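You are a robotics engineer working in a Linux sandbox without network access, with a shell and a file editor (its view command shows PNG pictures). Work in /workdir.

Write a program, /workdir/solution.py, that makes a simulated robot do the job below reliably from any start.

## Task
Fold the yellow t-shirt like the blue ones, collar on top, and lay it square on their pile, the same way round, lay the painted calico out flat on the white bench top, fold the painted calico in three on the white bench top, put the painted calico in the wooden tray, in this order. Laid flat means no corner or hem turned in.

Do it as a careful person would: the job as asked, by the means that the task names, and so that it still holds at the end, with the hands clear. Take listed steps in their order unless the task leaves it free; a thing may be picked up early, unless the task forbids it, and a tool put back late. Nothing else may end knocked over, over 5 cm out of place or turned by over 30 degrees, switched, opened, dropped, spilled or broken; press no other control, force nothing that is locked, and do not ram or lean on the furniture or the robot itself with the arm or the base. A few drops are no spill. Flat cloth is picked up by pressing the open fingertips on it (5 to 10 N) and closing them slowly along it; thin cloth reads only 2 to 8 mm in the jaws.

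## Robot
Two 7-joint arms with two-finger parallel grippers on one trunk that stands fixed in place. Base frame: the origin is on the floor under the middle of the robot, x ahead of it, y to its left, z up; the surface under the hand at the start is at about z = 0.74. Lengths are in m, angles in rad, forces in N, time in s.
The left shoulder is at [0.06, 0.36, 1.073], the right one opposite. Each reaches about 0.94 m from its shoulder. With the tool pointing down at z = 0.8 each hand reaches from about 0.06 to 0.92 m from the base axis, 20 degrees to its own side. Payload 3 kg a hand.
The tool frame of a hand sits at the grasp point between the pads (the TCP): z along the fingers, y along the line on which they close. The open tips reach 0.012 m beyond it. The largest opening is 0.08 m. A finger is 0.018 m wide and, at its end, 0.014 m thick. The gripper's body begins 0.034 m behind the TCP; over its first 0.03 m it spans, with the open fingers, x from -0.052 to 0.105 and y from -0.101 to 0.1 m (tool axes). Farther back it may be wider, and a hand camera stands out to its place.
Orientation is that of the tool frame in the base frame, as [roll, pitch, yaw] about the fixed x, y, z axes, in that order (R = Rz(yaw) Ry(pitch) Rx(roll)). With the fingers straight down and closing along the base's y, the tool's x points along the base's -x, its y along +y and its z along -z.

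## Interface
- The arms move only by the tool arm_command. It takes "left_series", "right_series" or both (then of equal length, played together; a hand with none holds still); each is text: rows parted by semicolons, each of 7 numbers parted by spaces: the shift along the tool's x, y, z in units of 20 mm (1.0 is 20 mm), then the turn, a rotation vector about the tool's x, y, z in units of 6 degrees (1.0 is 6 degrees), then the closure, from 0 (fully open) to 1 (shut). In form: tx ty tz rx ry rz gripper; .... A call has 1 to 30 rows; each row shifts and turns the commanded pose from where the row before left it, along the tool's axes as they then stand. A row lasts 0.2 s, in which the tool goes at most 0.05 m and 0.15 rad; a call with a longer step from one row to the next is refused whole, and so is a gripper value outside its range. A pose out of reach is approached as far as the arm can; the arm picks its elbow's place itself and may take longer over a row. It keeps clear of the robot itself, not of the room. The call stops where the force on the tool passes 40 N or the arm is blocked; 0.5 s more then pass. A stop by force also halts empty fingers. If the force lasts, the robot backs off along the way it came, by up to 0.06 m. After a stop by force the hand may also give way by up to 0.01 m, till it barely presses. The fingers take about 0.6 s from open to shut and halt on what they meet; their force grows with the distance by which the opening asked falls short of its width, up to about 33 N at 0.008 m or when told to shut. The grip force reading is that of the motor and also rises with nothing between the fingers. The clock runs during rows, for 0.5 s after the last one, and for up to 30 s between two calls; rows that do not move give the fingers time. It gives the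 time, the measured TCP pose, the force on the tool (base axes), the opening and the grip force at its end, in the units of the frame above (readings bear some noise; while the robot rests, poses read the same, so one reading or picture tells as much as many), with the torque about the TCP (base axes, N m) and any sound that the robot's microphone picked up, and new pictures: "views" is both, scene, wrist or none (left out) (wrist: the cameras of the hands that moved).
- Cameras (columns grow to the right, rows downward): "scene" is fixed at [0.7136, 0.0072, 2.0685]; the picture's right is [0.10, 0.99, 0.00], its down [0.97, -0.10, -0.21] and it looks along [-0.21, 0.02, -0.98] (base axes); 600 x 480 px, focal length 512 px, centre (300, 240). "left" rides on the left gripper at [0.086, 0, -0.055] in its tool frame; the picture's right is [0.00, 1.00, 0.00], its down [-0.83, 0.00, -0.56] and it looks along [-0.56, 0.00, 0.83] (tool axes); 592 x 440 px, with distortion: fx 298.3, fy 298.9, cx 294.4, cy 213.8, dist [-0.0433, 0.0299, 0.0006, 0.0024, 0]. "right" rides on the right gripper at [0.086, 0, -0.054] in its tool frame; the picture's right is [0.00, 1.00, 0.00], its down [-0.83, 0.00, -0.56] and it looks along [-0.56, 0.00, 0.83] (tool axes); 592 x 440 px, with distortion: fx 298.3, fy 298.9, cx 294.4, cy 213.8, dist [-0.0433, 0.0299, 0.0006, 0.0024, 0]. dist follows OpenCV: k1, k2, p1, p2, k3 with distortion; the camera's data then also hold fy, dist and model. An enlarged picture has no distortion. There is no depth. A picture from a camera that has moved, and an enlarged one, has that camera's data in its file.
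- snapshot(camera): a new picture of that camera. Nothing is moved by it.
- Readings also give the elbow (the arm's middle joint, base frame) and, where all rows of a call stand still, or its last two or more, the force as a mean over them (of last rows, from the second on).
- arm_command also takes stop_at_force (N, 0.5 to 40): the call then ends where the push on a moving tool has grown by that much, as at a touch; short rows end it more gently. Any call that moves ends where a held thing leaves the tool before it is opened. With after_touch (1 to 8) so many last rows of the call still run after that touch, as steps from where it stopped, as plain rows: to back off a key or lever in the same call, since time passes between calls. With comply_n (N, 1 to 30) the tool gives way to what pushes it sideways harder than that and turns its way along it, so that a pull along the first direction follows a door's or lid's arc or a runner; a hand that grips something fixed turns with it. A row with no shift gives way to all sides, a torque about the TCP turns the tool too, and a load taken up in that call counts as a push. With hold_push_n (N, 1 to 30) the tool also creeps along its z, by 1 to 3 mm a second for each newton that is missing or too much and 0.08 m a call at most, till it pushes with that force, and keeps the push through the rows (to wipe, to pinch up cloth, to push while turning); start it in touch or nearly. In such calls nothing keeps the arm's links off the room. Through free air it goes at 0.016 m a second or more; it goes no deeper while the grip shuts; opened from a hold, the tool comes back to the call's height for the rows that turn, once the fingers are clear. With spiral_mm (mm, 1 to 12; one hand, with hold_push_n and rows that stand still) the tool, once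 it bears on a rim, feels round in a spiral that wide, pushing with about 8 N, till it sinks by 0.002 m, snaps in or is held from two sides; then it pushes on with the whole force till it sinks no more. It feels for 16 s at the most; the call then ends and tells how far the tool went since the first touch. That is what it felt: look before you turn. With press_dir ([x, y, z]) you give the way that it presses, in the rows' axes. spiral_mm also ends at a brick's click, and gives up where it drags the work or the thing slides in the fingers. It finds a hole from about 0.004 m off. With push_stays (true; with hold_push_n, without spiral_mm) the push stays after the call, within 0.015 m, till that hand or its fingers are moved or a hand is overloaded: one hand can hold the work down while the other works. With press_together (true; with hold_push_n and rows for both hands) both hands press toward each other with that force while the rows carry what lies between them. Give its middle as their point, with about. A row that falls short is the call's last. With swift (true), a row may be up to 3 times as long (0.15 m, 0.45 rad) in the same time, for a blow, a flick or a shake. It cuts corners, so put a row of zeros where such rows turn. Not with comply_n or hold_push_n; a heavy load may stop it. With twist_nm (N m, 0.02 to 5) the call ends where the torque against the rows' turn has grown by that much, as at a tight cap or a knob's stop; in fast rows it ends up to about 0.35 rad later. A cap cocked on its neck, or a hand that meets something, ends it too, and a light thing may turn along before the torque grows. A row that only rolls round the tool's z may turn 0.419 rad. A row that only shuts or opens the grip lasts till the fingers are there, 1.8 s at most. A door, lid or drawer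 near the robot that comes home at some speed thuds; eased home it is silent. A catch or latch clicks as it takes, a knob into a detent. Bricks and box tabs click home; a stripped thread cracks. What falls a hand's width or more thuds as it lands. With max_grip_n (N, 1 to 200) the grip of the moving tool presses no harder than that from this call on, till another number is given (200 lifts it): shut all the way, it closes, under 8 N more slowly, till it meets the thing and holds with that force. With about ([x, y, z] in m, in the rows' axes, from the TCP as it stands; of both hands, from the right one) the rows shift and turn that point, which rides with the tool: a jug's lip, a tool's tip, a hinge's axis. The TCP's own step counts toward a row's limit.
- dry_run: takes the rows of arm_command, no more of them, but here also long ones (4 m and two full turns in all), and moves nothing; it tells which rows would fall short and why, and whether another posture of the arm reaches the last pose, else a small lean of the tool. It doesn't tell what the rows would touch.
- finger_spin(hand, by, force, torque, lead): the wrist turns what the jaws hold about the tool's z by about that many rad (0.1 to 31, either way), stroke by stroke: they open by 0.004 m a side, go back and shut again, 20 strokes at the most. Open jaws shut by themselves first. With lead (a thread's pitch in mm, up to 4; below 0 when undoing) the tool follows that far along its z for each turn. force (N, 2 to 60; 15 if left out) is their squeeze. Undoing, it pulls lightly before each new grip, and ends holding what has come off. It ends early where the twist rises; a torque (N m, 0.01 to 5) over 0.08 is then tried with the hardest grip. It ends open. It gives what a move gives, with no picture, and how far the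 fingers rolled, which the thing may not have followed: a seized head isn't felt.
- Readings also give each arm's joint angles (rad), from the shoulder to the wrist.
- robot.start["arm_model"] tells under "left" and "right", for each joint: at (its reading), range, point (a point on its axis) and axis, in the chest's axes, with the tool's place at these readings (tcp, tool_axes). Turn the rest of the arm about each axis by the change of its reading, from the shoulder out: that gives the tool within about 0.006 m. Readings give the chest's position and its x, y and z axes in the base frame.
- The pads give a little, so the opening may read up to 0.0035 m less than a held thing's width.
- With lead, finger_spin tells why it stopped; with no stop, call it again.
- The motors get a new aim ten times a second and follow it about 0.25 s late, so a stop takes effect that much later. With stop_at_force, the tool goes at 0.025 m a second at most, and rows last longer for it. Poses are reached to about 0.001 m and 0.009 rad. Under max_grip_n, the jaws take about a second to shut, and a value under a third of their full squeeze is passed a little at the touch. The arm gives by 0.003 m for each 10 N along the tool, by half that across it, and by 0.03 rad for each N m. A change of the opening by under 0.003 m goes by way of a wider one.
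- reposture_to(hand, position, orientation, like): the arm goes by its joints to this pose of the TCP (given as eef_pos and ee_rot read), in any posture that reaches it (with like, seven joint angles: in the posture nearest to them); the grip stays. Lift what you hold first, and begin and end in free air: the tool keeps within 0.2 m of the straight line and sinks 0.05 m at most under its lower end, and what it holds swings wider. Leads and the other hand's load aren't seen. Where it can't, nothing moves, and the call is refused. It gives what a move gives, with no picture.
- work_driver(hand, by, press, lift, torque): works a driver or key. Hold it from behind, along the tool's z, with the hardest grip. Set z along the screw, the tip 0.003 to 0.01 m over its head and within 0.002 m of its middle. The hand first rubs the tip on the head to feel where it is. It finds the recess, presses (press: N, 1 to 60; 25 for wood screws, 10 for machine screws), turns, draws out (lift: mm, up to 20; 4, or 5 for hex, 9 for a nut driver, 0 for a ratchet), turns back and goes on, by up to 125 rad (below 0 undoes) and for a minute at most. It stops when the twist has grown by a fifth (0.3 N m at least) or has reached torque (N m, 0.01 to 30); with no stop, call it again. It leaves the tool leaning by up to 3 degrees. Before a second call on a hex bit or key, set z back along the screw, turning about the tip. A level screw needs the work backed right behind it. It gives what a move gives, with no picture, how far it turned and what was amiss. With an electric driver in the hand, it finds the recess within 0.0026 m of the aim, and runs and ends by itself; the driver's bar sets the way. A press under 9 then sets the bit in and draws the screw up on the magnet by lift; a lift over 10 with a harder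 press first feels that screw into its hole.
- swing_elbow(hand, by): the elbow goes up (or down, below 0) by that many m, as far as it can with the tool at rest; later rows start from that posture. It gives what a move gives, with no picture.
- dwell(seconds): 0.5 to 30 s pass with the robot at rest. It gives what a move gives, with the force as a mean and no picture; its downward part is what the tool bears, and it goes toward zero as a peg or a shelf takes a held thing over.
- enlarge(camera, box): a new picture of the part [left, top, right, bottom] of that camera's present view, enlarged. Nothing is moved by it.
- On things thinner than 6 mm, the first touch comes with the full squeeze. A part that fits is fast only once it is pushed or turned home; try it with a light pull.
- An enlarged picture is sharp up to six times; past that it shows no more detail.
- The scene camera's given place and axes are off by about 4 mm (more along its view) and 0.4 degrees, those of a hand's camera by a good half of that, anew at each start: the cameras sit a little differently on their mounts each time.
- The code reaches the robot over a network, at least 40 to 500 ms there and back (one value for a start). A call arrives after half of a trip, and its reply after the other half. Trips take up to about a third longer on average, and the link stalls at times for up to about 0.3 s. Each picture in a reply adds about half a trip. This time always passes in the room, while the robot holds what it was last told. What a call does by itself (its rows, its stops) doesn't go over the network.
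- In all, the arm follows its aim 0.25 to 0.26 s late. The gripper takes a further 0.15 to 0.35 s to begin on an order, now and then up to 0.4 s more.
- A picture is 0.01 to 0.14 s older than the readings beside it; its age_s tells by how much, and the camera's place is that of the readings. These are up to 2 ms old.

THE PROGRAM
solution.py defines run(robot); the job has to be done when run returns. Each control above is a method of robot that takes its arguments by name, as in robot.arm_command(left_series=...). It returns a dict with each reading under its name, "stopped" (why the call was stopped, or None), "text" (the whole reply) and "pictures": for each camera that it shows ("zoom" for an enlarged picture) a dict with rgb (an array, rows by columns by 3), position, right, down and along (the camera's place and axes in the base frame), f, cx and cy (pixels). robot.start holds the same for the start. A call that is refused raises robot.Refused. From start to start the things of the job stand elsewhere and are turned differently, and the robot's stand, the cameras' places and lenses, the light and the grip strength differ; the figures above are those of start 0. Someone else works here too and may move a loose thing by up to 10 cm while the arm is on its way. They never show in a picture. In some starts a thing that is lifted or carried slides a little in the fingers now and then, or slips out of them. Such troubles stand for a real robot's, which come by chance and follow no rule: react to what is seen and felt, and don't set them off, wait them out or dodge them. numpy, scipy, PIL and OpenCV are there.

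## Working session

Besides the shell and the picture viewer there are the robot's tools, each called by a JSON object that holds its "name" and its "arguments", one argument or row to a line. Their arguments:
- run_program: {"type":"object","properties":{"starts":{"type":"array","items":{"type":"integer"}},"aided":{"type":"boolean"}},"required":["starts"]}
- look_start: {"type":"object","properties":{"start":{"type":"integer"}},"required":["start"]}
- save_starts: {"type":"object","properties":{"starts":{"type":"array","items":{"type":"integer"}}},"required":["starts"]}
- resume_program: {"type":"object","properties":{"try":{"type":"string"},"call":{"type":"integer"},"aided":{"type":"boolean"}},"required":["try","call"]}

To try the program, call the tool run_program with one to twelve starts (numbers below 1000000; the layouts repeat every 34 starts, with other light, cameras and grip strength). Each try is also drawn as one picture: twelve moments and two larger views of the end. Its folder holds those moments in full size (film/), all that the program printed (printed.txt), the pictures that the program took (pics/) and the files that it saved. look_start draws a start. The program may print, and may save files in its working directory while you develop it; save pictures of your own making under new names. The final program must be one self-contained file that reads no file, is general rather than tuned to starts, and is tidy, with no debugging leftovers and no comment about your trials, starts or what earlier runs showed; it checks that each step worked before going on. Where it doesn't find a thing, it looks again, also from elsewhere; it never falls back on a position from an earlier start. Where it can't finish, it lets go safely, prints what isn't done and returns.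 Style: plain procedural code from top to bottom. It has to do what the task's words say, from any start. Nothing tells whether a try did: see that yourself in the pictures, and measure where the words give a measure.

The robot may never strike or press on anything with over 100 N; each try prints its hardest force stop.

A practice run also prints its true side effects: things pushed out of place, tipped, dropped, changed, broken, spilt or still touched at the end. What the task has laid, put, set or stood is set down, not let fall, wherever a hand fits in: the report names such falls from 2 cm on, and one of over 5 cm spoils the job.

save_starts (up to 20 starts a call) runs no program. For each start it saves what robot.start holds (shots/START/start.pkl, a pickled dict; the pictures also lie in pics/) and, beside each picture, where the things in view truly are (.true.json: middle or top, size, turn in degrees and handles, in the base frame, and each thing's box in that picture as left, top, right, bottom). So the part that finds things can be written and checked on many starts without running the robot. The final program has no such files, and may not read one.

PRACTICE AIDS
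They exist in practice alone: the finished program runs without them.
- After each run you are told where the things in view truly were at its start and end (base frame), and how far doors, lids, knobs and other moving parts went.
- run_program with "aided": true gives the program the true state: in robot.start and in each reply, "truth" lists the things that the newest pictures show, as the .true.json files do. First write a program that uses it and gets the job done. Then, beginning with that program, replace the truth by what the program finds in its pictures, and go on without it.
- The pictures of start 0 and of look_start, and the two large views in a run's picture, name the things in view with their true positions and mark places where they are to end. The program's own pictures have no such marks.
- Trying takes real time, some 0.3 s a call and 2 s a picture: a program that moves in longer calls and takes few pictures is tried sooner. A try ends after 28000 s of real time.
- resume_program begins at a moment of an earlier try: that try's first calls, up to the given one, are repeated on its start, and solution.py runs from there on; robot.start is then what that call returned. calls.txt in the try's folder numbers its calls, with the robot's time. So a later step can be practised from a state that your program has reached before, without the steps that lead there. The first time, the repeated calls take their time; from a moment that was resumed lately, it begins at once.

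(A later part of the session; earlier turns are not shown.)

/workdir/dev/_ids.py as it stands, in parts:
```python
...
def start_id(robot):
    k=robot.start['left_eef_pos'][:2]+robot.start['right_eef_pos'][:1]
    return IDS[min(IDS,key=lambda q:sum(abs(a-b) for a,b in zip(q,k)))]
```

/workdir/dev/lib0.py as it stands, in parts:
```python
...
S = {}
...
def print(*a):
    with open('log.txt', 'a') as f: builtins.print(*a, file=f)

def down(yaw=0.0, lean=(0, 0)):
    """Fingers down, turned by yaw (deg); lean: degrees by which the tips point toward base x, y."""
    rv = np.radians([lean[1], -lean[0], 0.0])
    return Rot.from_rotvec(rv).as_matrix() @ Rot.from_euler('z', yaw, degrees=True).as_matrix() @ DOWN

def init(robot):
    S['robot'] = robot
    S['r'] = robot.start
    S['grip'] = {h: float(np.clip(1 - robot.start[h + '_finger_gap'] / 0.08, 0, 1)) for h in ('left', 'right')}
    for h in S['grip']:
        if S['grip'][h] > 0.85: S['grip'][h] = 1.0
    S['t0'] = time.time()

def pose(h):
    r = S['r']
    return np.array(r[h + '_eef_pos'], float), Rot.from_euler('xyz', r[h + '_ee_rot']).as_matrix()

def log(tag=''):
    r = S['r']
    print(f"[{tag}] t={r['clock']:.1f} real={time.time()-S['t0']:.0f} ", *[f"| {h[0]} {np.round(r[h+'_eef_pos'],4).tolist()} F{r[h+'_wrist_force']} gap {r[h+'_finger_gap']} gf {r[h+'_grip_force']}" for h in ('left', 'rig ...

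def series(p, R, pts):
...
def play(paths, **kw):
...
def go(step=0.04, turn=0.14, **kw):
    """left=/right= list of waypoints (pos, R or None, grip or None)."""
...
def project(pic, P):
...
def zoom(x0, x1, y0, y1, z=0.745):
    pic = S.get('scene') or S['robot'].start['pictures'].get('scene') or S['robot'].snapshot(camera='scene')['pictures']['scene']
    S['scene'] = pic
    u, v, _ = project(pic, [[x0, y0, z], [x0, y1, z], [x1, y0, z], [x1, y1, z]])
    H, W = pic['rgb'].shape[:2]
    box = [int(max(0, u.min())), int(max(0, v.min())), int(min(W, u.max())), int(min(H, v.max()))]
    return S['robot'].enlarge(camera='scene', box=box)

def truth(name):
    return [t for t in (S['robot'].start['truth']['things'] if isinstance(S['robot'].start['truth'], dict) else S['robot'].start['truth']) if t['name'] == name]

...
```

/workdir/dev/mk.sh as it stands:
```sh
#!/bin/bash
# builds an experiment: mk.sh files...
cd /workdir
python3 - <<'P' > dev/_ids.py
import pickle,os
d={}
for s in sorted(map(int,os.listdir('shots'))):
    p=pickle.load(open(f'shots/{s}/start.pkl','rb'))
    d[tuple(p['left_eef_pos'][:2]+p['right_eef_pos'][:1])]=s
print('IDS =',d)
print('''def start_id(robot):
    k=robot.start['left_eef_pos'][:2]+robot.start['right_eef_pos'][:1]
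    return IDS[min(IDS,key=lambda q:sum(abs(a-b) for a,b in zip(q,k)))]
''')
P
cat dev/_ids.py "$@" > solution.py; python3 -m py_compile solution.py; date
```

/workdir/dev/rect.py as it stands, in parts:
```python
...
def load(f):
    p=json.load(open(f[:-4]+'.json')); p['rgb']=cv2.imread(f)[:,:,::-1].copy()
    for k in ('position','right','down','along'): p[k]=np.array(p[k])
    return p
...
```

View /workdir/pics/a.png

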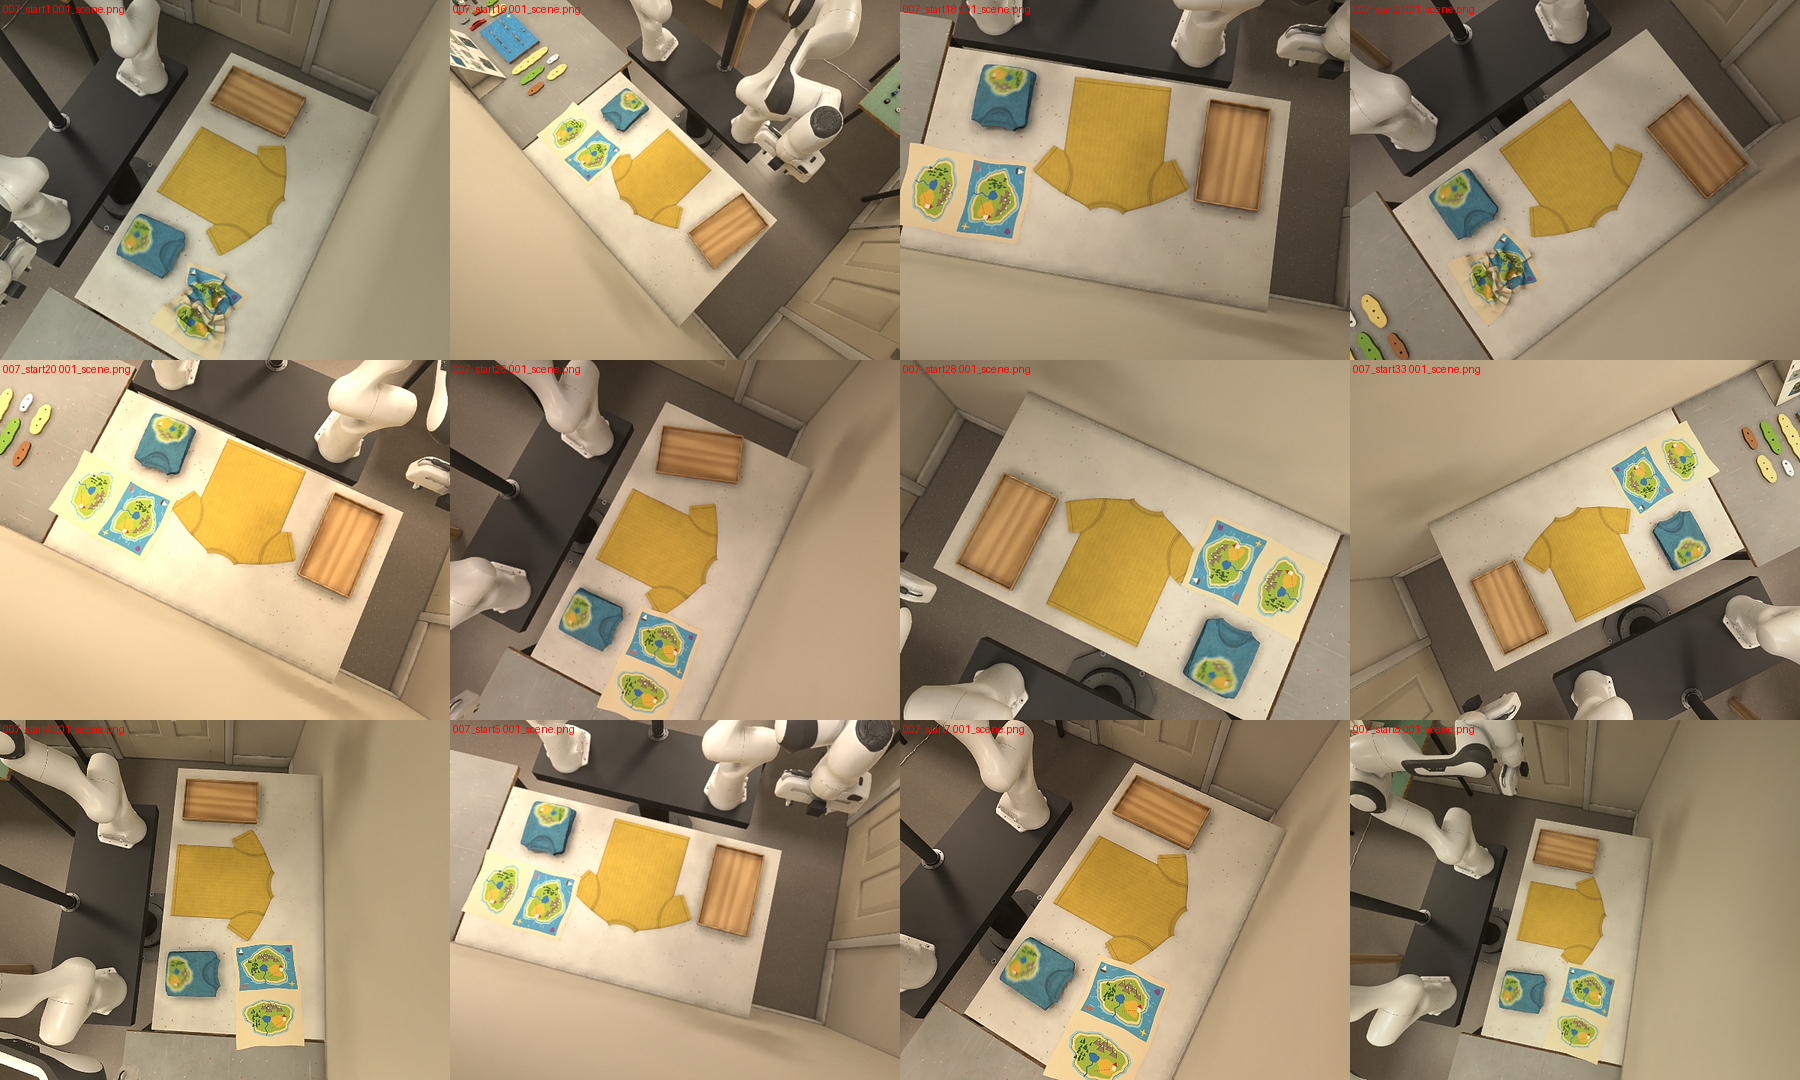

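```bash
cd /workdir; python3 dev/rect.py pics/a.png 4 0.2,1.0,-0.7,0.15,0.743,0.0019 $(for s in 20 16 28 1; do echo runs/007_start$s/pics/003_zoom.png; done) $(for s in 20 16 28 1; do echo runs/007_start$s/pics/005_right.png; done)
python3 - <<'E'
import sys,json; sys.path.insert(0,'/workdir/dev')
from rect import *
def col(p,x,y,z=0.743):
    u,v,_=project(p,np.array([x,y,z])); u,v=int(u),int(v)
    if not(2<u<p['rgb'].shape[1]-3 and 2<v<p['rgb'].shape[0]-3): return None
    return p['rgb'][v-2:v+3,u-2:u+3].reshape(-1,3).mean(0).round().astype(int).tolist()
for s in (1,4,5,7,8,16,18,20,26,28,33):
    T={}
    for c in ('left','right','scene'):
        for t in json.load(open(f'shots/{s}/pics/000_{c}.true.json'))['things']: T[t['name']]=t
    b=T['white bench top']['top']; sh=T['yellow t-shirt']['centre']; ca=T['painted calico']['centre']; tr=T['calico tray']['top']; pl=T['folded blue t-shirt']['centre']
    for f in ('001_scene','003_zoom','005_right'):
        p=load(f'runs/007_start{s}/pics/{f}.png')
        print(s,f,'bench',col(p,b[0]-0.15,b[1]-0.22),'cal',col(p,ca[0]-0.1,ca[1]-0.03),'shirt',col(p,sh[0],sh[1]-0.1),'tray',col(p,tr[0],tr[1]),'pile',col(p,pl[0]+0.04,pl[1],0.78))
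E
```

```text
1 001_scene bench [74, 115, 124] cal [198, 187, 155] shirt [187, 156, 62] tray [158, 123, 74] pile [72, 112, 122]
1 003_zoom bench [68, 110, 120] cal [187, 177, 147] shirt [178, 148, 58] tray None pile [70, 110, 120]
1 005_right bench [63, 83, 81] cal [198, 165, 115] shirt [167, 127, 45] tray None pile [57, 81, 82]
4 001_scene bench [222, 204, 171] cal [240, 209, 151] shirt [201, 157, 58] tray [181, 133, 74] pile [65, 96, 97]
4 003_zoom bench [214, 196, 163] cal [234, 203, 146] shirt None tray None pile [60, 87, 88]
4 005_right bench [191, 172, 147] cal [218, 185, 136] shirt [177, 136, 50] tray None pile [51, 73, 76]
5 001_scene bench [255, 241, 210] cal [255, 252, 199] shirt [245, 192, 77] tray [207, 153, 94] pile [86, 124, 133]
5 003_zoom bench [235, 212, 184] cal [255, 227, 172] shirt [217, 168, 66] tray None pile [69, 101, 108]
5 005_right bench [189, 174, 147] cal [235, 208, 154] shirt [185, 146, 54] tray None pile [55, 79, 81]
7 001_scene bench [233, 212, 179] cal [246, 214, 157] shirt [200, 152, 56] tray [186, 132, 73] pile [85, 121, 125]
7 003_zoom bench [222, 200, 169] cal [237, 202, 147] shirt [191, 146, 54] tray None pile [78, 111, 114]
7 005_right bench [184, 164, 135] cal [211, 180, 128] shirt [165, 126, 44] tray None pile [57, 82, 81]
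8 001_scene bench [215, 205, 176] cal [211, 209, 167] shirt [202, 161, 61] tray [176, 134, 78] pile [70, 102, 105]
8 003_zoom bench [195, 184, 159] cal [213, 193, 143] shirt [185, 147, 55] tray None pile [55, 81, 84]
8 005_right bench [217, 189, 156] cal [240, 199, 141] shirt [195, 145, 52] tray None pile [69, 96, 96]
16 001_scene bench [253, 248, 216] cal [255, 251, 194] shirt [238, 188, 73] tray [217, 163, 98] pile [88, 126, 130]
16 003_zoom bench [238, 220, 189] cal [253, 222, 164] shirt [209, 164, 62] tray None pile [71, 102, 106]
16 005_right bench [209, 186, 154] cal [238, 203, 146] shirt [190, 145, 53] tray None pile [65, 91, 93]
18 001_scene bench [192, 177, 156] cal [233, 201, 153] shirt [194, 153, 60] tray [181, 137, 84] pile [62, 89, 95]
18 003_zoom bench [174, 161, 142] cal [218, 187, 141] shirt [174, 136, 52] tray None pile [56, 81, 87]
18 005_right bench [180, 164, 143] cal [212, 180, 135] shirt [152, 116, 44] tray None pile [54, 78, 83]
20 001_scene bench [255, 241, 200] cal [255, 255, 195] shirt [254, 205, 78] tray [249, 182, 107] pile [89, 126, 127]
20 003_zoom bench [254, 229, 191] cal [255, 254, 183] shirt [252, 193, 73] tray None pile [83, 115, 116]
20 005_right bench [242, 216, 181] cal [255, 230, 167] shirt [212, 161, 59] tray None pile [73, 101, 103]
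26 001_scene bench [216, 191, 167] cal [239, 202, 153] shirt [204, 154, 60] tray [174, 125, 77] pile [66, 95, 102]
26 003_zoom bench [205, 181, 158] cal [232, 194, 146] shirt [191, 145, 56] tray None pile [65, 92, 99]
26 005_right bench [180, 164, 139] cal [221, 188, 139] shirt [174, 134, 50] tray None pile [53, 76, 78]
28 001_scene bench [231, 218, 192] cal [239, 218, 168] shirt [207, 164, 65] tray [192, 145, 89] pile [72, 106, 113]
28 003_zoom bench [225, 211, 184] cal [235, 211, 161] shirt [203, 161, 63] tray None pile [68, 99, 105]
28 005_right bench [212, 202, 179] cal [232, 214, 167] shirt [194, 157, 63] tray None pile [66, 99, 108]
33 001_scene bench [234, 222, 197] cal [240, 225, 177] shirt [218, 174, 68] tray [187, 139, 84] pile [76, 110, 117]
33 003_zoom bench [227, 212, 184] cal [239, 216, 166] shirt [207, 163, 64] tray None pile [65, 97, 103]
33 005_right bench [239, 216, 180] cal [255, 226, 164] shirt [208, 159, 58] tray None pile [76, 106, 106]
```

View /workdir/pics/a.png

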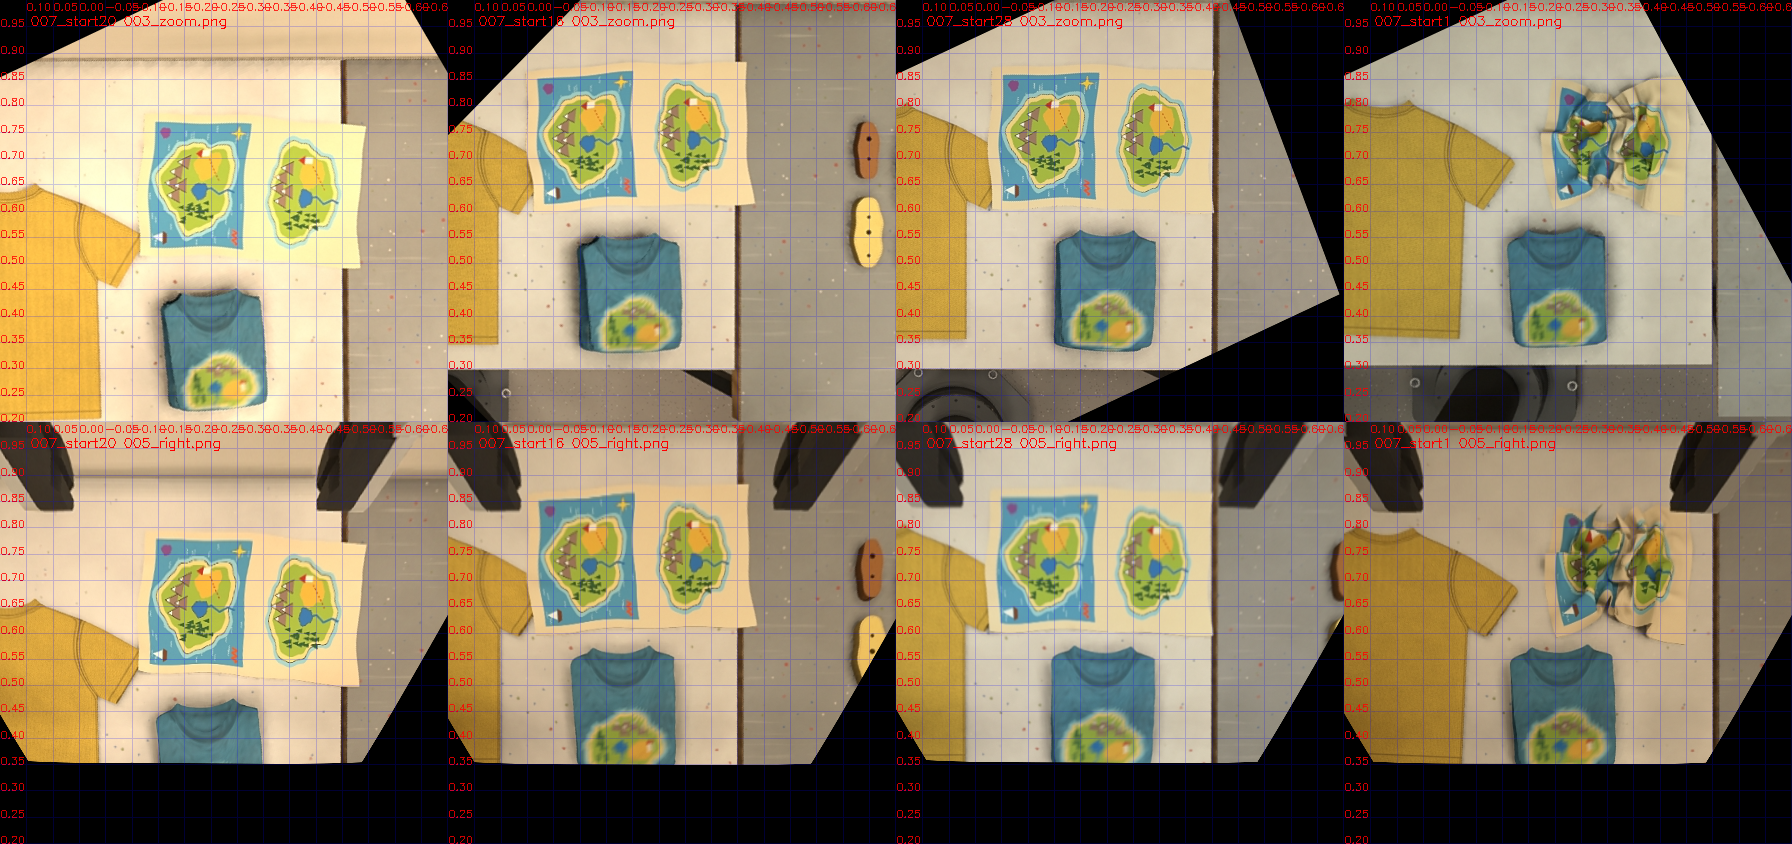

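```bash
cd /workdir; cat > dev/vis.py <<'E'
TABLE = 0.74
FIX = {'warp': np.array([[1.0, 0, 0], [0, 1.0, 0]])}

def unit(a):
    return np.array([np.cos(a), np.sin(a)])

def perp(e):
    return np.array([-e[1], e[0]])

class Map: pass

def top_view(pic, x0, x1, y0, y1, z=TABLE + 0.002, res=0.001, scene=True):
    X, Y = np.meshgrid(np.arange(x0, x1, res), np.arange(y0, y1, res), indexing='ij')
    xy = np.stack([X, Y], -1)
    q = xy @ FIX['warp'][:, :2].T + FIX['warp'][:, 2] if scene else xy
    u, v, d = project(pic, np.dstack([q, np.full_like(X, z)]))
    H, W = pic['rgb'].shape[:2]
    ok = (d > 0.02) & (u > 1) & (u < W - 1) & (v > 1) & (v < H - 1)
    rgb = cv2.remap(np.ascontiguousarray(pic['rgb']), (u - 0.5).astype('f4'), (v - 0.5).astype('f4'), cv2.INTER_LINEAR, borderMode=cv2.BORDER_REPLICATE)
    return {'rgb': rgb, 'ok': ok, 'xy': xy, 'res': res, 'u': u, 'v': v}

def chroma(rgb, blur=1.0):
    l = np.log(cv2.GaussianBlur(rgb.astype('f4'), (0, 0), blur) + 6)
    return l[..., 0] - l[..., 1], l[..., 1] - l[..., 2], l[..., 1]

def calibrate(scene_pic, hand_pics):
    FIX['warp'] = np.array([[1.0, 0, 0], [0, 1.0, 0]])
    box = (0.2, 1.0, -0.65, 0.65)
    res, half, slack = 0.002, 16, 16
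    def features(view):
        rg, gb, g = chroma(view['rgb'])
        return np.dstack([rg, gb, 0.7 * (g - cv2.GaussianBlur(g, (0, 0), 5))])
    sv = top_view(scene_pic, *box, res=res, scene=False)
    sf = features(sv)
    k = 2 * half + 1
    src, dst = [], []
    for pic in hand_pics:
        hv = top_view(pic, *box, res=res, scene=False)
        hf = features(hv)
        rg, gb, g = chroma(hv['rgb'])
        good = hv['ok'] & (hv['v'] < 280) & sv['ok']
        good = cv2.erode(good.astype('u1'), np.ones((k, k)), borderValue=0)
        m = half + slack
        good[:m] = good[-m:] = good[:, :m] = good[:, -m:] = 0
        pts = cv2.goodFeaturesToTrack(hf[..., 1] + hf[..., 2], 60, 0.02, 15, mask=good, blockSize=11)
        for c, r in ([] if pts is None else pts.reshape(-1, 2).astype(int)):
            sc = cv2.matchTemplate(sf[r - m:r + m + 1, c - m:c + m + 1], hf[r - half:r + half + 1, c - half:c + half + 1], cv2.TM_CCOEFF_NORMED)
            _, best, _, (j, i) = cv2.minMaxLoc(sc)
            if best > 0.8 and 0 < i < 2 * slack and 0 < j < 2 * slack:
                sub = [0.5 * (a - b) / (a + b - 2 * best) for a, b in ((sc[i - 1, j], sc[i + 1, j]), (sc[i, j - 1], sc[i, j + 1]))]
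                src.append(hv['xy'][r, c])
                dst.append(hv['xy'][r, c] + res * (np.array([i, j]) - slack + sub))
    src, dst = np.array(src), np.array(dst)
    warp, inl = cv2.estimateAffinePartial2D(src * 1000, dst * 1000, ransacReprojThreshold=4.0)
    warp[:, 2] /= 1000
    FIX['warp'] = warp
    return src, dst, inl

def blob(mask, opening=5):
    m = cv2.morphologyEx(mask.astype('u1'), cv2.MORPH_OPEN, np.ones((opening, opening)))
    cs, _ = cv2.findContours(m, cv2.RETR_EXTERNAL, cv2.CHAIN_APPROX_NONE)
    out = np.zeros_like(m)
    if cs: cv2.drawContours(out, [max(cs, key=cv2.contourArea)], -1, 1, -1)
    return out > 0

def yellow(view):
    rg, gb, g = chroma(view['rgb'])
    return blob(view['ok'] & (gb > 0.60) & (rg > 0.08) & (rg < 0.42 * gb), 7)
E
cat > dev/t1.py <<'E'
import sys,json; sys.path.insert(0,'/workdir/dev')
from rect import *
exec(open('dev/vis.py').read())
def T(s):
    T={}
    for c in ('left','right','scene'):
        for t in json.load(open(f'shots/{s}/pics/000_{c}.true.json'))['things']: T[t['name']]=t
    return T
def hem(v):
    P=v['xy'][yellow(v)]; 
    return np.array([P[np.argmin(P@[1,1])],P[np.argmin(P@[1,-1])]])
ims=[]
for s in (1,2,4,5,7,8,16,18,20,26,28,33):
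    L=lambda f: load(f'runs/007_start{s}/pics/{f}.png')
    c=np.array(T(s)['yellow t-shirt']['corners'])[:,:2]; c=c[np.argsort(c[:,0])[:2]]; c=c[np.argsort(c[:,1])]
    raw=hem(top_view(L('002_zoom'),0.18,0.9,-0.3,0.55,scene=False))
    src,dst,inl=calibrate(L('001_scene'),[L('005_left'),L('005_right')])
    v=top_view(L('002_zoom'),0.18,0.9,-0.3,0.55)
    w=FIX['warp']
    print(s,len(src),inl.sum(),'raw',np.round((raw-c).mean(0)*1000,1),'cal',np.round((hem(v)-c).ravel()*1000,1),'scale',round(np.hypot(w[0,0],w[1,0]),4),'rot',round(np.degrees(np.arctan2(w[1,0],w[0,0])),2), 'area',yellow(v).sum())
E
python3 dev/t1.py
```

```text
1 27 10 raw [10.   0.5] cal [11.  3.  9. 12.] scale 0.951 rot -0.06 area 173159
2 29 14 raw [2.5 4.5] cal [ 7.  3.  5. -6.] scale 1.0057 rot -0.22 area 155635
4 48 34 raw [ 3. -2.] cal [2. 5. 5. 1.] scale 0.9983 rot 0.17 area 158984
5 47 30 raw [ 1.  -8.5] cal [-2.  4. -5. -6.] scale 1.0098 rot -0.64 area 153674
7 48 32 raw [ 6.5 -3.5] cal [ 3.  2.  2. -4.] scale 1.0015 rot 0.22 area 156805
8 41 27 raw [-1.   6.5] cal [-4.  1. -4. -7.] scale 1.0035 rot 0.08 area 153567
16 47 30 raw [2.  1.5] cal [ 4.  2.  5. -5.] scale 1.0013 rot 0.22 area 154890
18 46 38 raw [-2.   7.5] cal [ 1.  2.  1. -4.] scale 1.0033 rot 0.17 area 157612
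20 53 32 raw [-9.  -3.5] cal [-1.  1. -2. -5.] scale 0.9974 rot 0.03 area 158294
26 45 36 raw [-10.  -2.] cal [ 1.  5. -1. -3.] scale 1.004 rot -0.03 area 156581
28 46 36 raw [ 4.5 -1. ] cal [2. 6. 4. 1.] scale 0.9971 rot 0.03 area 155050
33 39 25 raw [ -1.5 -10.5] cal [ 1.  3.  0. -5.] scale 1.0061 rot -0.08 area 154974
```

```bash
cd /workdir; python3 - <<'E'
s=open('dev/vis.py').read()
a=s.index('def calibrate'); b=s.index('def blob')
s=s[:a]+'''def rim(mask, view, margin=4):
    edge = mask & ~cv2.erode(mask.astype('u1'), np.ones((3, 3))).astype(bool)
    inside = cv2.erode(view['ok'].astype('u1'), np.ones((2 * margin + 1,) * 2), borderValue=0) > 0
    return view['xy'][edge & inside]

def calibrate(scene_pic, hand_pics):
    from scipy.optimize import least_squares
    from scipy.ndimage import map_coordinates, distance_transform_edt as edt
    FIX['warp'] = np.array([[1.0, 0, 0], [0, 1.0, 0]])
    box = (0.15, 1.0, -0.45, 0.65)
    sv = top_view(scene_pic, *box, scene=False)
    m = yellow(sv)
    field = np.where(m, 1 - edt(m), edt(~m))
    mid = sv['xy'][m].mean(0)
    pts = []
    for pic in hand_pics:
        hv = top_view(pic, *box, scene=False)
        hv['ok'] &= hv['v'] < 275
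        pts.append(rim(yellow(hv), hv)[::3])
    pts = np.vstack(pts)
    def warp_of(p):
        A = np.array([[1 + p[2], -p[3]], [p[3], 1 + p[2]]])
        return np.c_[A, mid - A @ mid + p[:2]]
    def miss(p):
        w = warp_of(p)
        q = (pts @ w[:, :2].T + w[:, 2] - [box[0], box[2]]) / 0.001
        d = map_coordinates(field, q.T, order=1, mode='nearest') - p[4]
        return np.r_[np.sign(d) * np.sqrt(np.log1p((d / 3) ** 2)) / np.sqrt(len(d) / 60), p[2] / 0.003, p[3] / 0.005, p[4] / 1.0]
    fit = least_squares(miss, np.zeros(5), x_scale=[0.001, 0.001, 0.003, 0.003, 1], diff_step=None)
    FIX['warp'] = warp_of(fit.x)
    return fit

'''+s[b:]
s+='''
def edges(P, eu, lo=0.15, hi=0.85):
    """Straight sides of a filled, roughly rectangular patch: frame angle and u0, u1, v0, v1."""
    for _ in range(2):
        ev = perp(eu)
        uv = np.c_[P @ eu, P @ ev]
        out, slopes, weights = [], [], []
        for k in (0, 1):
            a, b = uv[:, k], uv[:, 1 - k]
            t = np.linspace(*(np.percentile(b, 0.5) + np.array([lo, hi]) * np.ptp(np.percentile(b, [0.5, 99.5]))), 21)
            cuts = [a[np.abs(b - x) < 0.002] for x in t]
            t = np.array([x for x, c in zip(t, cuts) if len(c)])
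            for pick in (np.min, np.max):
                e = np.array([pick(c) for c in cuts if len(c)])
                i, j = np.triu_indices(len(t), 3)
                slopes.append(np.median((e[j] - e[i]) / (t[j] - t[i])) * (1 if k else -1))
                weights.append(np.ptp(t) ** 2 / (0.002 + np.median(np.abs(e - np.polyval(np.polyfit(t, e, 1), t)))) ** 2)
                out.append(np.median(e))
        used = eu
        eu = unit(np.arctan2(eu[1], eu[0]) + np.average(slopes, weights=weights))
    return used, out
'''
open('dev/vis.py','w').write(s)
t=open('dev/t1.py').read().replace("src,dst,inl=calibrate(L('001_scene')","fit=calibrate(L('002_zoom')").replace("len(src),inl.sum()","round(fit.cost,1),round(fit.x[4],1)")
open('dev/t1.py','w').write(t)
E
python3 dev/t1.py
cat > dev/e5.py <<'E'
def run(robot):
    init(robot)
    def closest(name, axis, mid, RL, RR, z=0.80):
        axis = np.array(axis, float); mid = np.array(mid, float)
        go(left=[(np.r_[mid + [0, 0.25], 0.9], RL, 0.6), (np.r_[mid + axis * 0.16, z], RL, 0.6)], right=[(np.r_[mid - [0, 0.25], 0.9], RR, 0.6), (np.r_[mid - axis * 0.16, z], RR, 0.6)])
        seps = np.arange(0.30, 0.03, -0.01)
        t = robot.dry_run(left_series=series(*pose('left'), [(np.r_[mid + axis * s / 2, z], RL, 0.6) for s in seps]), right_series=series(*pose('right'), [(np.r_[mid - axis * s / 2, z], RR, 0.6) for s in seps]))['text']
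        import re
        m = re.search(r'row[s]? (\d+)', t)
        print('DRY', name, round(seps[int(m.group(1)) - 1], 2) if m else 'all', t[-150:].replace('\n', ' '))
        go(left=[(np.r_[mid + axis * 0.02, z], RL, 0.6)], right=[(np.r_[mid - axis * 0.02, z], RR, 0.6)], step=0.01)
        print('RES', name, round(np.linalg.norm(pose('left')[0] - pose('right')[0]), 3), S['r']['left_wrist_force'])
        go(left=[(np.r_[mid + axis * 0.16, z], RL, 0.6), (np.r_[mid + [0, 0.25], 0.9], RL, 0.6)], right=[(np.r_[mid - axis * 0.16, z], RR, 0.6), (np.r_[mid - [0, 0.25], 0.9], RR, 0.6)])
    closest('y back-back', [0, 1], [0.40, 0.05], down(-90), down(90))
    closest('y back-back lean12', [0, 1], [0.40, 0.05], down(-90, (0, -12)), down(90, (0, 12)))
    closest('y back-back far', [0, 1], [0.68, 0.05], down(-90), down(90))
    closest('y side', [0, 1], [0.5, 0.05], down(0), down(0))
    closest('x left far', [1, 0], [0.52, 0.1], down(0), down(0))
    closest('x left far 180', [1, 0], [0.52, 0.1], down(-180), down(0))
    closest('x left near 180', [-1, 0], [0.5, -0.1], down(-10), down(170))
    closest('x left near lean', [-1, 0], [0.5, -0.1], down(-10, (0, -15)), down(170, (0, 15)))
    closest('x left near', [-1, 0], [0.5, -0.1], down(0), down(0))
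E
dev/mk.sh dev/lib0.py dev/e5.py
```

```text
1 5.4 0.5 raw [10.   0.5] cal [ 0.  0. -2. -7.] scale 0.999 rot 0.03 area 156870
2 15.2 -0.5 raw [2.5 4.5] cal [ 1.  3.  1. -3.] scale 1.0006 rot 0.13 area 157207
4 8.1 -0.4 raw [ 3. -2.] cal [3. 4. 5. 0.] scale 1.0001 rot 0.06 area 158443
5 12.3 -0.7 raw [ 1.  -8.5] cal [-4.  5. -4. -2.] scale 1.0015 rot -0.15 area 156273
7 5.2 -0.8 raw [ 6.5 -3.5] cal [ 2.  2.  2. -3.] scale 1.0008 rot 0.21 area 157060
8 8.4 -0.4 raw [-1.   6.5] cal [-5.  0. -5. -8.] scale 1.0005 rot 0.07 area 154431
16 6.1 -0.4 raw [2.  1.5] cal [ 4.  2.  4. -7.] scale 1.0008 rot 0.03 area 155102
18 4.2 -0.2 raw [-2.   7.5] cal [ 0.  1.  0. -3.] scale 1.0004 rot 0.13 area 158513
20 12.2 0.6 raw [-9.  -3.5] cal [-1.  2. -2. -5.] scale 0.9987 rot 0.01 area 157876
26 5.6 -0.5 raw [-10.  -2.] cal [ 0.  5. -1. -1.] scale 1.0011 rot 0.25 area 157469
28 3.7 -0.0 raw [ 4.5 -1. ] cal [ 3.  5.  4. -1.] scale 0.9996 rot -0.11 area 154188
33 4.1 -0.3 raw [ -1.5 -10.5] cal [ 0.  3.  0. -3.] scale 1.0006 rot 0.06 area 156693
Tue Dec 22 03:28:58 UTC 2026
```

{"name": "run_program", "arguments": {
  "starts": [19]
}}

```text
start 19: the program ran to its end; ended at 98 s after 38 calls; force stops 2, the hardest at 56 N; side effects: none; picture: runs/008_start19/film.png
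truly, at the start (base frame, m): yellow t-shirt middle [0.528, 0.07, 0.742]; painted calico middle [0.724, -0.364, 0.741]; white bench top top [0.597, 0.05, 0.74], turned -90.0 degrees; calico tray top [0.494, 0.529, 0.745], turned 2.0 degrees; folded blue t-shirt middle [0.402, -0.321, 0.771], turned -89.0 degrees; folded blue t-shirt middle [0.4, -0.317, 0.75], turned -91.0 degrees; wooden tray middle [0.494, 0.529, 0.752], turned 2.0 degrees
truly, at the end (base frame, m): yellow t-shirt middle [0.528, 0.07, 0.742]; painted calico middle [0.724, -0.364, 0.741]; white bench top top [0.597, 0.05, 0.74], turned -90.0 degrees; calico tray top [0.494, 0.529, 0.745], turned 2.0 degrees; folded blue t-shirt middle [0.402, -0.321, 0.771], turned -89.0 degrees; folded blue t-shirt middle [0.4, -0.317, 0.75], turned -91.0 degrees; wooden tray middle [0.494, 0.529, 0.752], turned 2.0 degrees
```

```bash
cd /workdir; cat runs/008*/log.txt | grep -v REACH | cut -c1-220;  grep REACH runs/008*/log.txt | sed 's/row [0-9, ]* (/(/' | cut -c1-200 | head -8
```

```text
DRY y back-back all every row is in reach
STOP stopped in row 13 (left hand): the arm was blocked (arm near the other arm); the commanded pose is n
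RES y back-back 0.118 [0.2, 0.2, 0.5]
DRY y back-back lean12 all every row is in reach
STOP stopped in row 15 (right hand): the force on the tool passed its limit at 56 N (the readings are fro
RES y back-back lean12 0.077 [0.6, -0.7, -0.4]
DRY y back-back far all every row is in reach
STOP stopped in row 13 (left hand): the arm was blocked (arm near the other arm); the commanded pose is n
RES y back-back far 0.107 [-0.1, 0.7, 0.8]
DRY y side all every row is in reach
STOP stopped in row 10 (left hand): the force on the tool passed its limit at 52 N (the readings are from
RES y side 0.197 [-0.4, 4.5, -1.7]
DRY x left far all every row is in reach
STOP stopped in row 9 (left hand): the arm was blocked (arm near the other arm); the commanded pose is no
RES x left far 0.193 [-0.6, -0.2, 0.0]
DRY x left far 180 0.3 by 0.096 m and 0.0 rad; no clear posture reaches the last pose from here; it does with the tool turned by [0.192, 0.192, 0.0] rad about the base axes)
RES x left far 180 0.457 [0.6, -0.3, -0.2]
DRY x left near 180 all every row is in reach
RES x left near 180 0.193 [-0.4, -0.8, 0.1]
DRY x left near lean all every row is in reach
STOP stopped in row 13 (left hand): the arm was blocked (arm near the other arm); the commanded pose is n
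RES x left near lean 0.106 [-0.8, 1.0, 0.7]
DRY x left near 0.18 y 0.005 m and 0.0 rad; no clear posture reaches the last pose from here; it does with the tool turned by [-0.192, 0.192, 0.0] rad about the base axes)
RES x left near 0.208 [0.3, 0.6, -0.4]
REACH left hand out of reach, approached as far as the arm can: (row 22: joint 7 at its end (1 is at the shoulder); short by 0.0 m and 0.07 rad)
REACH left hand out of reach, approached as far as the arm can: (row 1: joint 2, 7 at its end (1 is at the shoulder); short by 0.037 m and 0.0 rad)
REACH left hand out of reach, approached as far as the arm can: (row 1: joint 2, 7 at its end (1 is at the shoulder); short by 0.007 m and 0.017 rad)
REACH left hand out of reach, approached as far as the arm can: (row 1: joint 2, 7 at its end (1 is at the shoulder); short by 0.036 m and 0.035 rad)
REACH left hand out of reach, approached as far as the arm can: (row 7: the arm would meet the other arm; short by 0.004 m and 0.0 rad)
REACH left hand out of reach, approached as far as the arm can: (row 6: the arm would meet the other arm; short by 0.008 m and 0.0 rad)
```

```bash
cd /workdir
cat > dev/lib1.py <<'E'
PARK = {'left': np.array([0.33, 0.56, 1.25]), 'right': np.array([0.33, -0.56, 1.25])}
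def xyz(p, z): return np.r_[p[:2], z]
def yaw_of(n, near):
    """hand yaw (deg) that closes along n, nearest to `near`."""
    y = np.degrees(np.arctan2(n[1], n[0])) - 90
    return y + 180 * np.round((near - y) / 180)
def cur_yaw(h):
    R = pose(h)[1]; y = np.degrees(np.arctan2(-R[1, 0], -R[0, 0]))
    c = -55 if h == 'left' else 55
    return y + 360 * np.round((c - y) / 360)
def park(hands=('left', 'right'), **kw):
    w = {}
    for h in hands:
        p = pose(h)[0]; y = cur_yaw(h); sg = 1 if h == 'left' else -1
        a = xyz(p, max(p[2], 0.86))
        m = (a + PARK[h]) / 2; m[0] = max(m[0], 0.42)
        w[h] = [(a, None, None), (m, down(y / 2), None), (PARK[h], down(0), None)]
    go(step=0.048, **w, **kw)
def survey(x0, x1, y0, y1, z=TABLE + 0.002):
    pic = zoom(x0, x1, y0, y1)['pictures']['zoom']
    return top_view(pic, x0, x1, y0, y1, z)
def start_look():
    go(left=[([0.45, 0.22, 1.08], down(0), None)], right=[([0.45, -0.22, 1.08], down(0), None)], step=0.048, views='wrist')
    hp = [S['r']['pictures'][h] for h in ('left', 'right')]
    park()
    pic = zoom(0.17, 0.88, -0.3, 0.52)['pictures']['zoom']
    calibrate(pic, hp)
    return top_view(pic, 0.17, 0.9, -0.3, 0.55)
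def hover(at, g, z=0.82):
    w = {}
    for h, (p, yaw, lean) in at.items():
        q = pose(h)[0]
        m = (q + xyz(p, z)) / 2
        if q[2] > 1.0: m[0] = max(m[0], 0.42)
        w[h] = [(m, down((yaw + cur_yaw(h)) / 2), g), (xyz(p, z), down(yaw, lean), g)]
    go(step=0.048, **w)
def edge_pinch(at, bite=0.026, margin=0.012, top=0.003, force=6, tilt=0, views=None):
    """at: hand -> (edge point, outward normal, yaw hint, lean)"""
    w = bite + margin; g = 1 - w / 0.08
    tg = {h: (p + n * (margin - w / 2), yaw_of(n, y), np.array(lean, float) - tilt * n) for h, (p, n, y, lean) in at.items()}
    hover(tg, g, TABLE + 0.012 + top + 0.05)
    go(step=0.02, **{h: [(xyz(p, TABLE + 0.012 + top + 0.004), down(y, l), g)] for h, (p, y, l) in tg.items()})
    play({h: [(*pose(h), g)] * 2 for h in at}, hold_push_n=force); log('pressed')
    paths = {}
    for h in at:
        p, R = pose(h); n = np.r_[at[h][1], 0]
        paths[h] = [(p - n * (w / 2 - 0.002) * s, R, g + (1 - g) * s) for s in np.arange(1, 6) / 5]
        paths[h] += [(paths[h][-1][0] - n * 0.0005 * k, R, 1.0) for k in (1, 2)]
    play(paths, hold_push_n=force, **({'views': views} if views else {})); log('pinched')
def let_go(ahead, opening=0.03, sweep=0.03):
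    g = 1 - opening / 0.08
    paths = {}
    for h, n in ahead.items():
        p, R = pose(h); n = np.r_[n, 0]; up = np.array([0, 0, 1.0])
        paths[h] = [(p + up * 0.0005, R, g), (p + up * 0.001, R, g), (p + up * 0.0015, R, g), (p + up * 0.002, R, g)]
        paths[h] += [(p + n * sweep * a + up * b, R, g) for a, b in ((0.33, 0.003), (0.66, 0.004), (1, 0.008), (1.2, 0.025), (1.2, 0.06))]
    play(paths); log('released')
def press_slide(at, motion, n, force=3, top=0.006, opening=0.06):
    g = 1 - opening / 0.08
    hover({h: (p, y, (0, 0)) for h, (p, y) in at.items()}, g, TABLE + 0.062 + top)
    go(step=0.02, **{h: [(xyz(p, TABLE + 0.016 + top), down(y), g)] for h, (p, y) in at.items()})
    play({h: [(*pose(h), g)] * 4 for h in at}, hold_push_n=force); log('pressed')
    paths = {h: [] for h in at}
    for h in at:
        z = pose(h)[0][2]
        for s in np.arange(1, n + 1) / n:
            p, y = motion(*at[h], s)
            paths[h].append((xyz(p, z), down(y), g))
    play(paths, hold_push_n=force); log('slid')
    go(step=0.025, **{h: [(xyz(pose(h)[0], 0.83), None, g)] for h in at})
E
cat > dev/e6.py <<'E'
VARS = {  # height, rows, half fold, transfer
 0: (0.9, 14, 'H2', 'F1'), 13: (0.6, 14, 'H1', 'F1'), 23: (0.75, 24, 'C2', 'spin2'), 19: (0.9, 24, 'H2', 'Z'),
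 1: (1.0, 14, 'C1', 'spin1'), 2: (0.75, 14, 'C2', 'spin2c'), 18: (0.6, 24, 'H2', 'F1t'), 4: (0.5, 14, 'H2', 'Zt')}
def run(robot):
    init(robot)
    H, N, half, tr = VARS[start_id(robot)]
    print('variant', H, N, half, tr)
    pile = [t for t in truth('folded blue t-shirt')][0]
    pc = np.array(pile['centre'][:2]); pu = unit(np.radians(pile['yaw'] + 90)); pv = perp(pu)
    v = start_look()
    f = 0.091
    def look():
        park(); v = survey(0.19, 0.86, -0.28, 0.5); return v['xy'][yellow(v)]
    P = v['xy'][yellow(v)]
    eu = np.array([1.0, 0])
    for s in (1, -1):
        u = P @ eu
        eu, (u0, _, v0, v1) = edges(P[u < u.min() + 0.22], eu); ev = perp(eu)
        c = (v0 + 0.1665) if s == 1 else (v0 + 0.1665)
        print('frame', np.degrees(np.arctan2(eu[1], eu[0])), u0, v0, v1)
        W = lambda a, b: (u0 + a) * eu + (c + b) * ev
        hem, slv = ('right', 'left') if s == 1 else ('left', 'right')
        ns = -0.53 * eu + 0.85 * s * ev
        B = np.array([0.337, 0.26]) + 0.025 * np.array([-0.85, -0.53])
        at = {hem: (W(0.02, s * 0.1665), s * ev, 0, (0, 0)), slv: (W(B[0], s * B[1]), ns, 0, (0, 0))}
        edge_pinch(at)
        paths, ahead = {}, {}
        for h in at:
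            p = pose(h)[0]; d = s * (p[:2] @ ev - c) - f; n = at[h][1]; n2 = n - 2 * (n @ ev) * ev
            y0, y1 = yaw_of(n, 0), yaw_of(n2, 0); ahead[h] = n2
            paths[h] = [(xyz(p[:2] - s * ev * (d - 0.006) * (1 - np.cos(t)), 0.756 + 0.007 * t / np.pi + H * d * np.sin(t)), down(y0 + (y1 - y0) * (1 - np.cos(t)) / 2), 1.0) for t in np.linspace(0, np.pi, N + 1)[1:]]
        play(paths); log('folded')
        let_go(ahead)
        P = look()
        if s == 1:
            press_slide({'right': (W(0.07, 0.02), 0), 'left': (W(0.36, -0.09), 0)}, lambda p, y, t: (p + t * 0.07 * ev, y), 6)
            P = look()
    eu, (u0, u1, v0, v1) = edges(P, eu); ev = perp(eu); c = (v0 + v1) / 2; u1 = (P @ eu).max()
    print('strip', np.degrees(np.arctan2(eu[1], eu[0])), u1 - u0, v1 - v0)
    W = lambda a, b: a * eu + (c + b) * ev
    sg = -1 if half[0] == 'H' else 1
    e = u0 if sg < 0 else u1 - (0.017 if half == 'C2' else 0.016)
    if half[1] == '2': at = {'left': (W(e, 0.069), sg * eu, -90, (0, 0)), 'right': (W(e, -0.069), sg * eu, 90, (0, 0))}
    else: at = {'right': (W(e, 0), sg * eu, 90, (0, 0))}
    edge_pinch(at, top=0.006, views='wrist')
    mid = u1 - 0.226 if sg < 0 else u0 + 0.222
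    paths = {}
    for h in at:
        p, R = pose(h); d = abs(p[:2] @ eu - mid)
        paths[h] = [(xyz(p[:2] - sg * eu * (d - 0.008) * (1 - np.cos(t)), 0.757 + 0.014 * t / np.pi + H * d * np.sin(t)), R, 1.0) for t in np.linspace(0, np.pi, N + 5)[1:]]
    play(paths); log('halved')
    let_go({h: -sg * eu for h in at})
    P = look()
    def packet():
        e, (a, b, c0, c1) = edges(P, eu)
        print('packet', np.degrees(np.arctan2(e[1], e[0])), b - a, np.ptp(P @ e), c1 - c0)
        return e, perp(e), a, b, c0, c1
    eu, ev, u0, u1, v0, v1 = packet()
    if tr.startswith('spin'):
        ctr = (u0 + u1) / 2 * eu + (v0 + v1) / 2 * ev
        goal = np.array([0.48, 0.05])
        press_slide({'right': (ctr, -45)}, lambda p, y, t: (p + t * (goal - ctr), y + 180 * t), 24, top=0.02, opening=0.08)
        P = look(); eu, ev, u0, u1, v0, v1 = packet()
    c = (v0 + v1) / 2
    W = lambda a, b: a * eu + (c + b) * ev
    top = 0.782 + 0.012
    def drape(hs, offs, n, length, yaws):
        """held edge ends at pile edge in direction n"""
        def at(a, z): return {h: [(xyz(pc + n * a + offs[h], z), down(yaws[h]), 1.0)] for h in hs}
        hang = length - 0.026
        go(step=0.03, **at(-length / 2 + 0.0, top + hang + 0.04)); log('over')
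        robot.snapshot(camera='scene')
        paths = {h: [] for h in hs}
        for t in np.linspace(0, 1, 18):
            a = -length / 2 + (hang + 0.0) * t
            z = top + 0.012 + hang * (1 - t) ** 0.8 - 0.004
            for h in hs: paths[h].append(at(a, z)[h][0] if t > 0 else at(a, top + hang + 0.01)[h][0])
        play(paths); log('draped')
        let_go({h: n for h in hs})
    def lift(hs, n, length):
        paths = {}
        for h in hs:
            p, R = pose(h)
            paths[h] = [(xyz(p[:2] - n * length * 0.85 * t, p[2] + (length + 0.07) * t), R, 1.0) for t in np.linspace(0, 1, 13)[1:]]
        play(paths); log('lifted')
    tilt = 10 if tr.endswith('t') else 0
    if tr.startswith('F1'):
        edge_pinch({'right': (W((u0 + u1) / 2, (v1 - v0) / 2), ev, 0, (0, 0))}, top=0.02, bite=0.03, margin=0.015, tilt=tilt, views='wrist')
        lift(['right'], ev, v1 - v0)
        drape(['right'], {'right': 0}, -pv, v1 - v0, {'right': yaw_of(pv, 0)})
    elif tr.startswith('Z'):
        edge_pinch({'right': (W(u0, 0), -eu, -90, (0, 0))}, top=0.02, bite=0.03, margin=0.015, tilt=tilt, views='wrist')
        lift(['right'], -eu, 0.225)
        go(right=[([0.52, -0.05, None or pose('right')[0][2]], down(0), 1.0)])
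        drape(['right'], {'right': 0}, -pu, 0.225, {'right': yaw_of(pu, 90)})
    elif tr == 'spin1':
        edge_pinch({'right': (W(u0, 0), -eu, 90, (0, 0))}, top=0.02, bite=0.03, margin=0.015, views='wrist')
        lift(['right'], -eu, 0.225)
        drape(['right'], {'right': 0}, -pu, 0.225, {'right': yaw_of(pu, 90)})
    else:
        sg = 1 if tr == 'spin2c' else -1
        e = u1 if sg > 0 else u0
        edge_pinch({'left': (W(e, 0.069), sg * eu, -90, (0, 0)), 'right': (W(e, -0.069), sg * eu, 90, (0, 0))}, top=0.02, bite=0.03, margin=0.015, views='wrist')
        lift(['left', 'right'], sg * eu, 0.225)
        drape(['left', 'right'], {'left': 0.069 * pv, 'right': -0.069 * pv}, sg * pu, 0.225, {'left': yaw_of(pu, -90), 'right': yaw_of(pu, 90)})
    park(); zoom(pc[0] - 0.2, pc[0] + 0.2, pc[1] - 0.2, pc[1] + 0.2); log('end')
E
dev/mk.sh dev/lib0.py dev/vis.py dev/lib1.py dev/e6.py
```

```text
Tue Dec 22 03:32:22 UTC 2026
```

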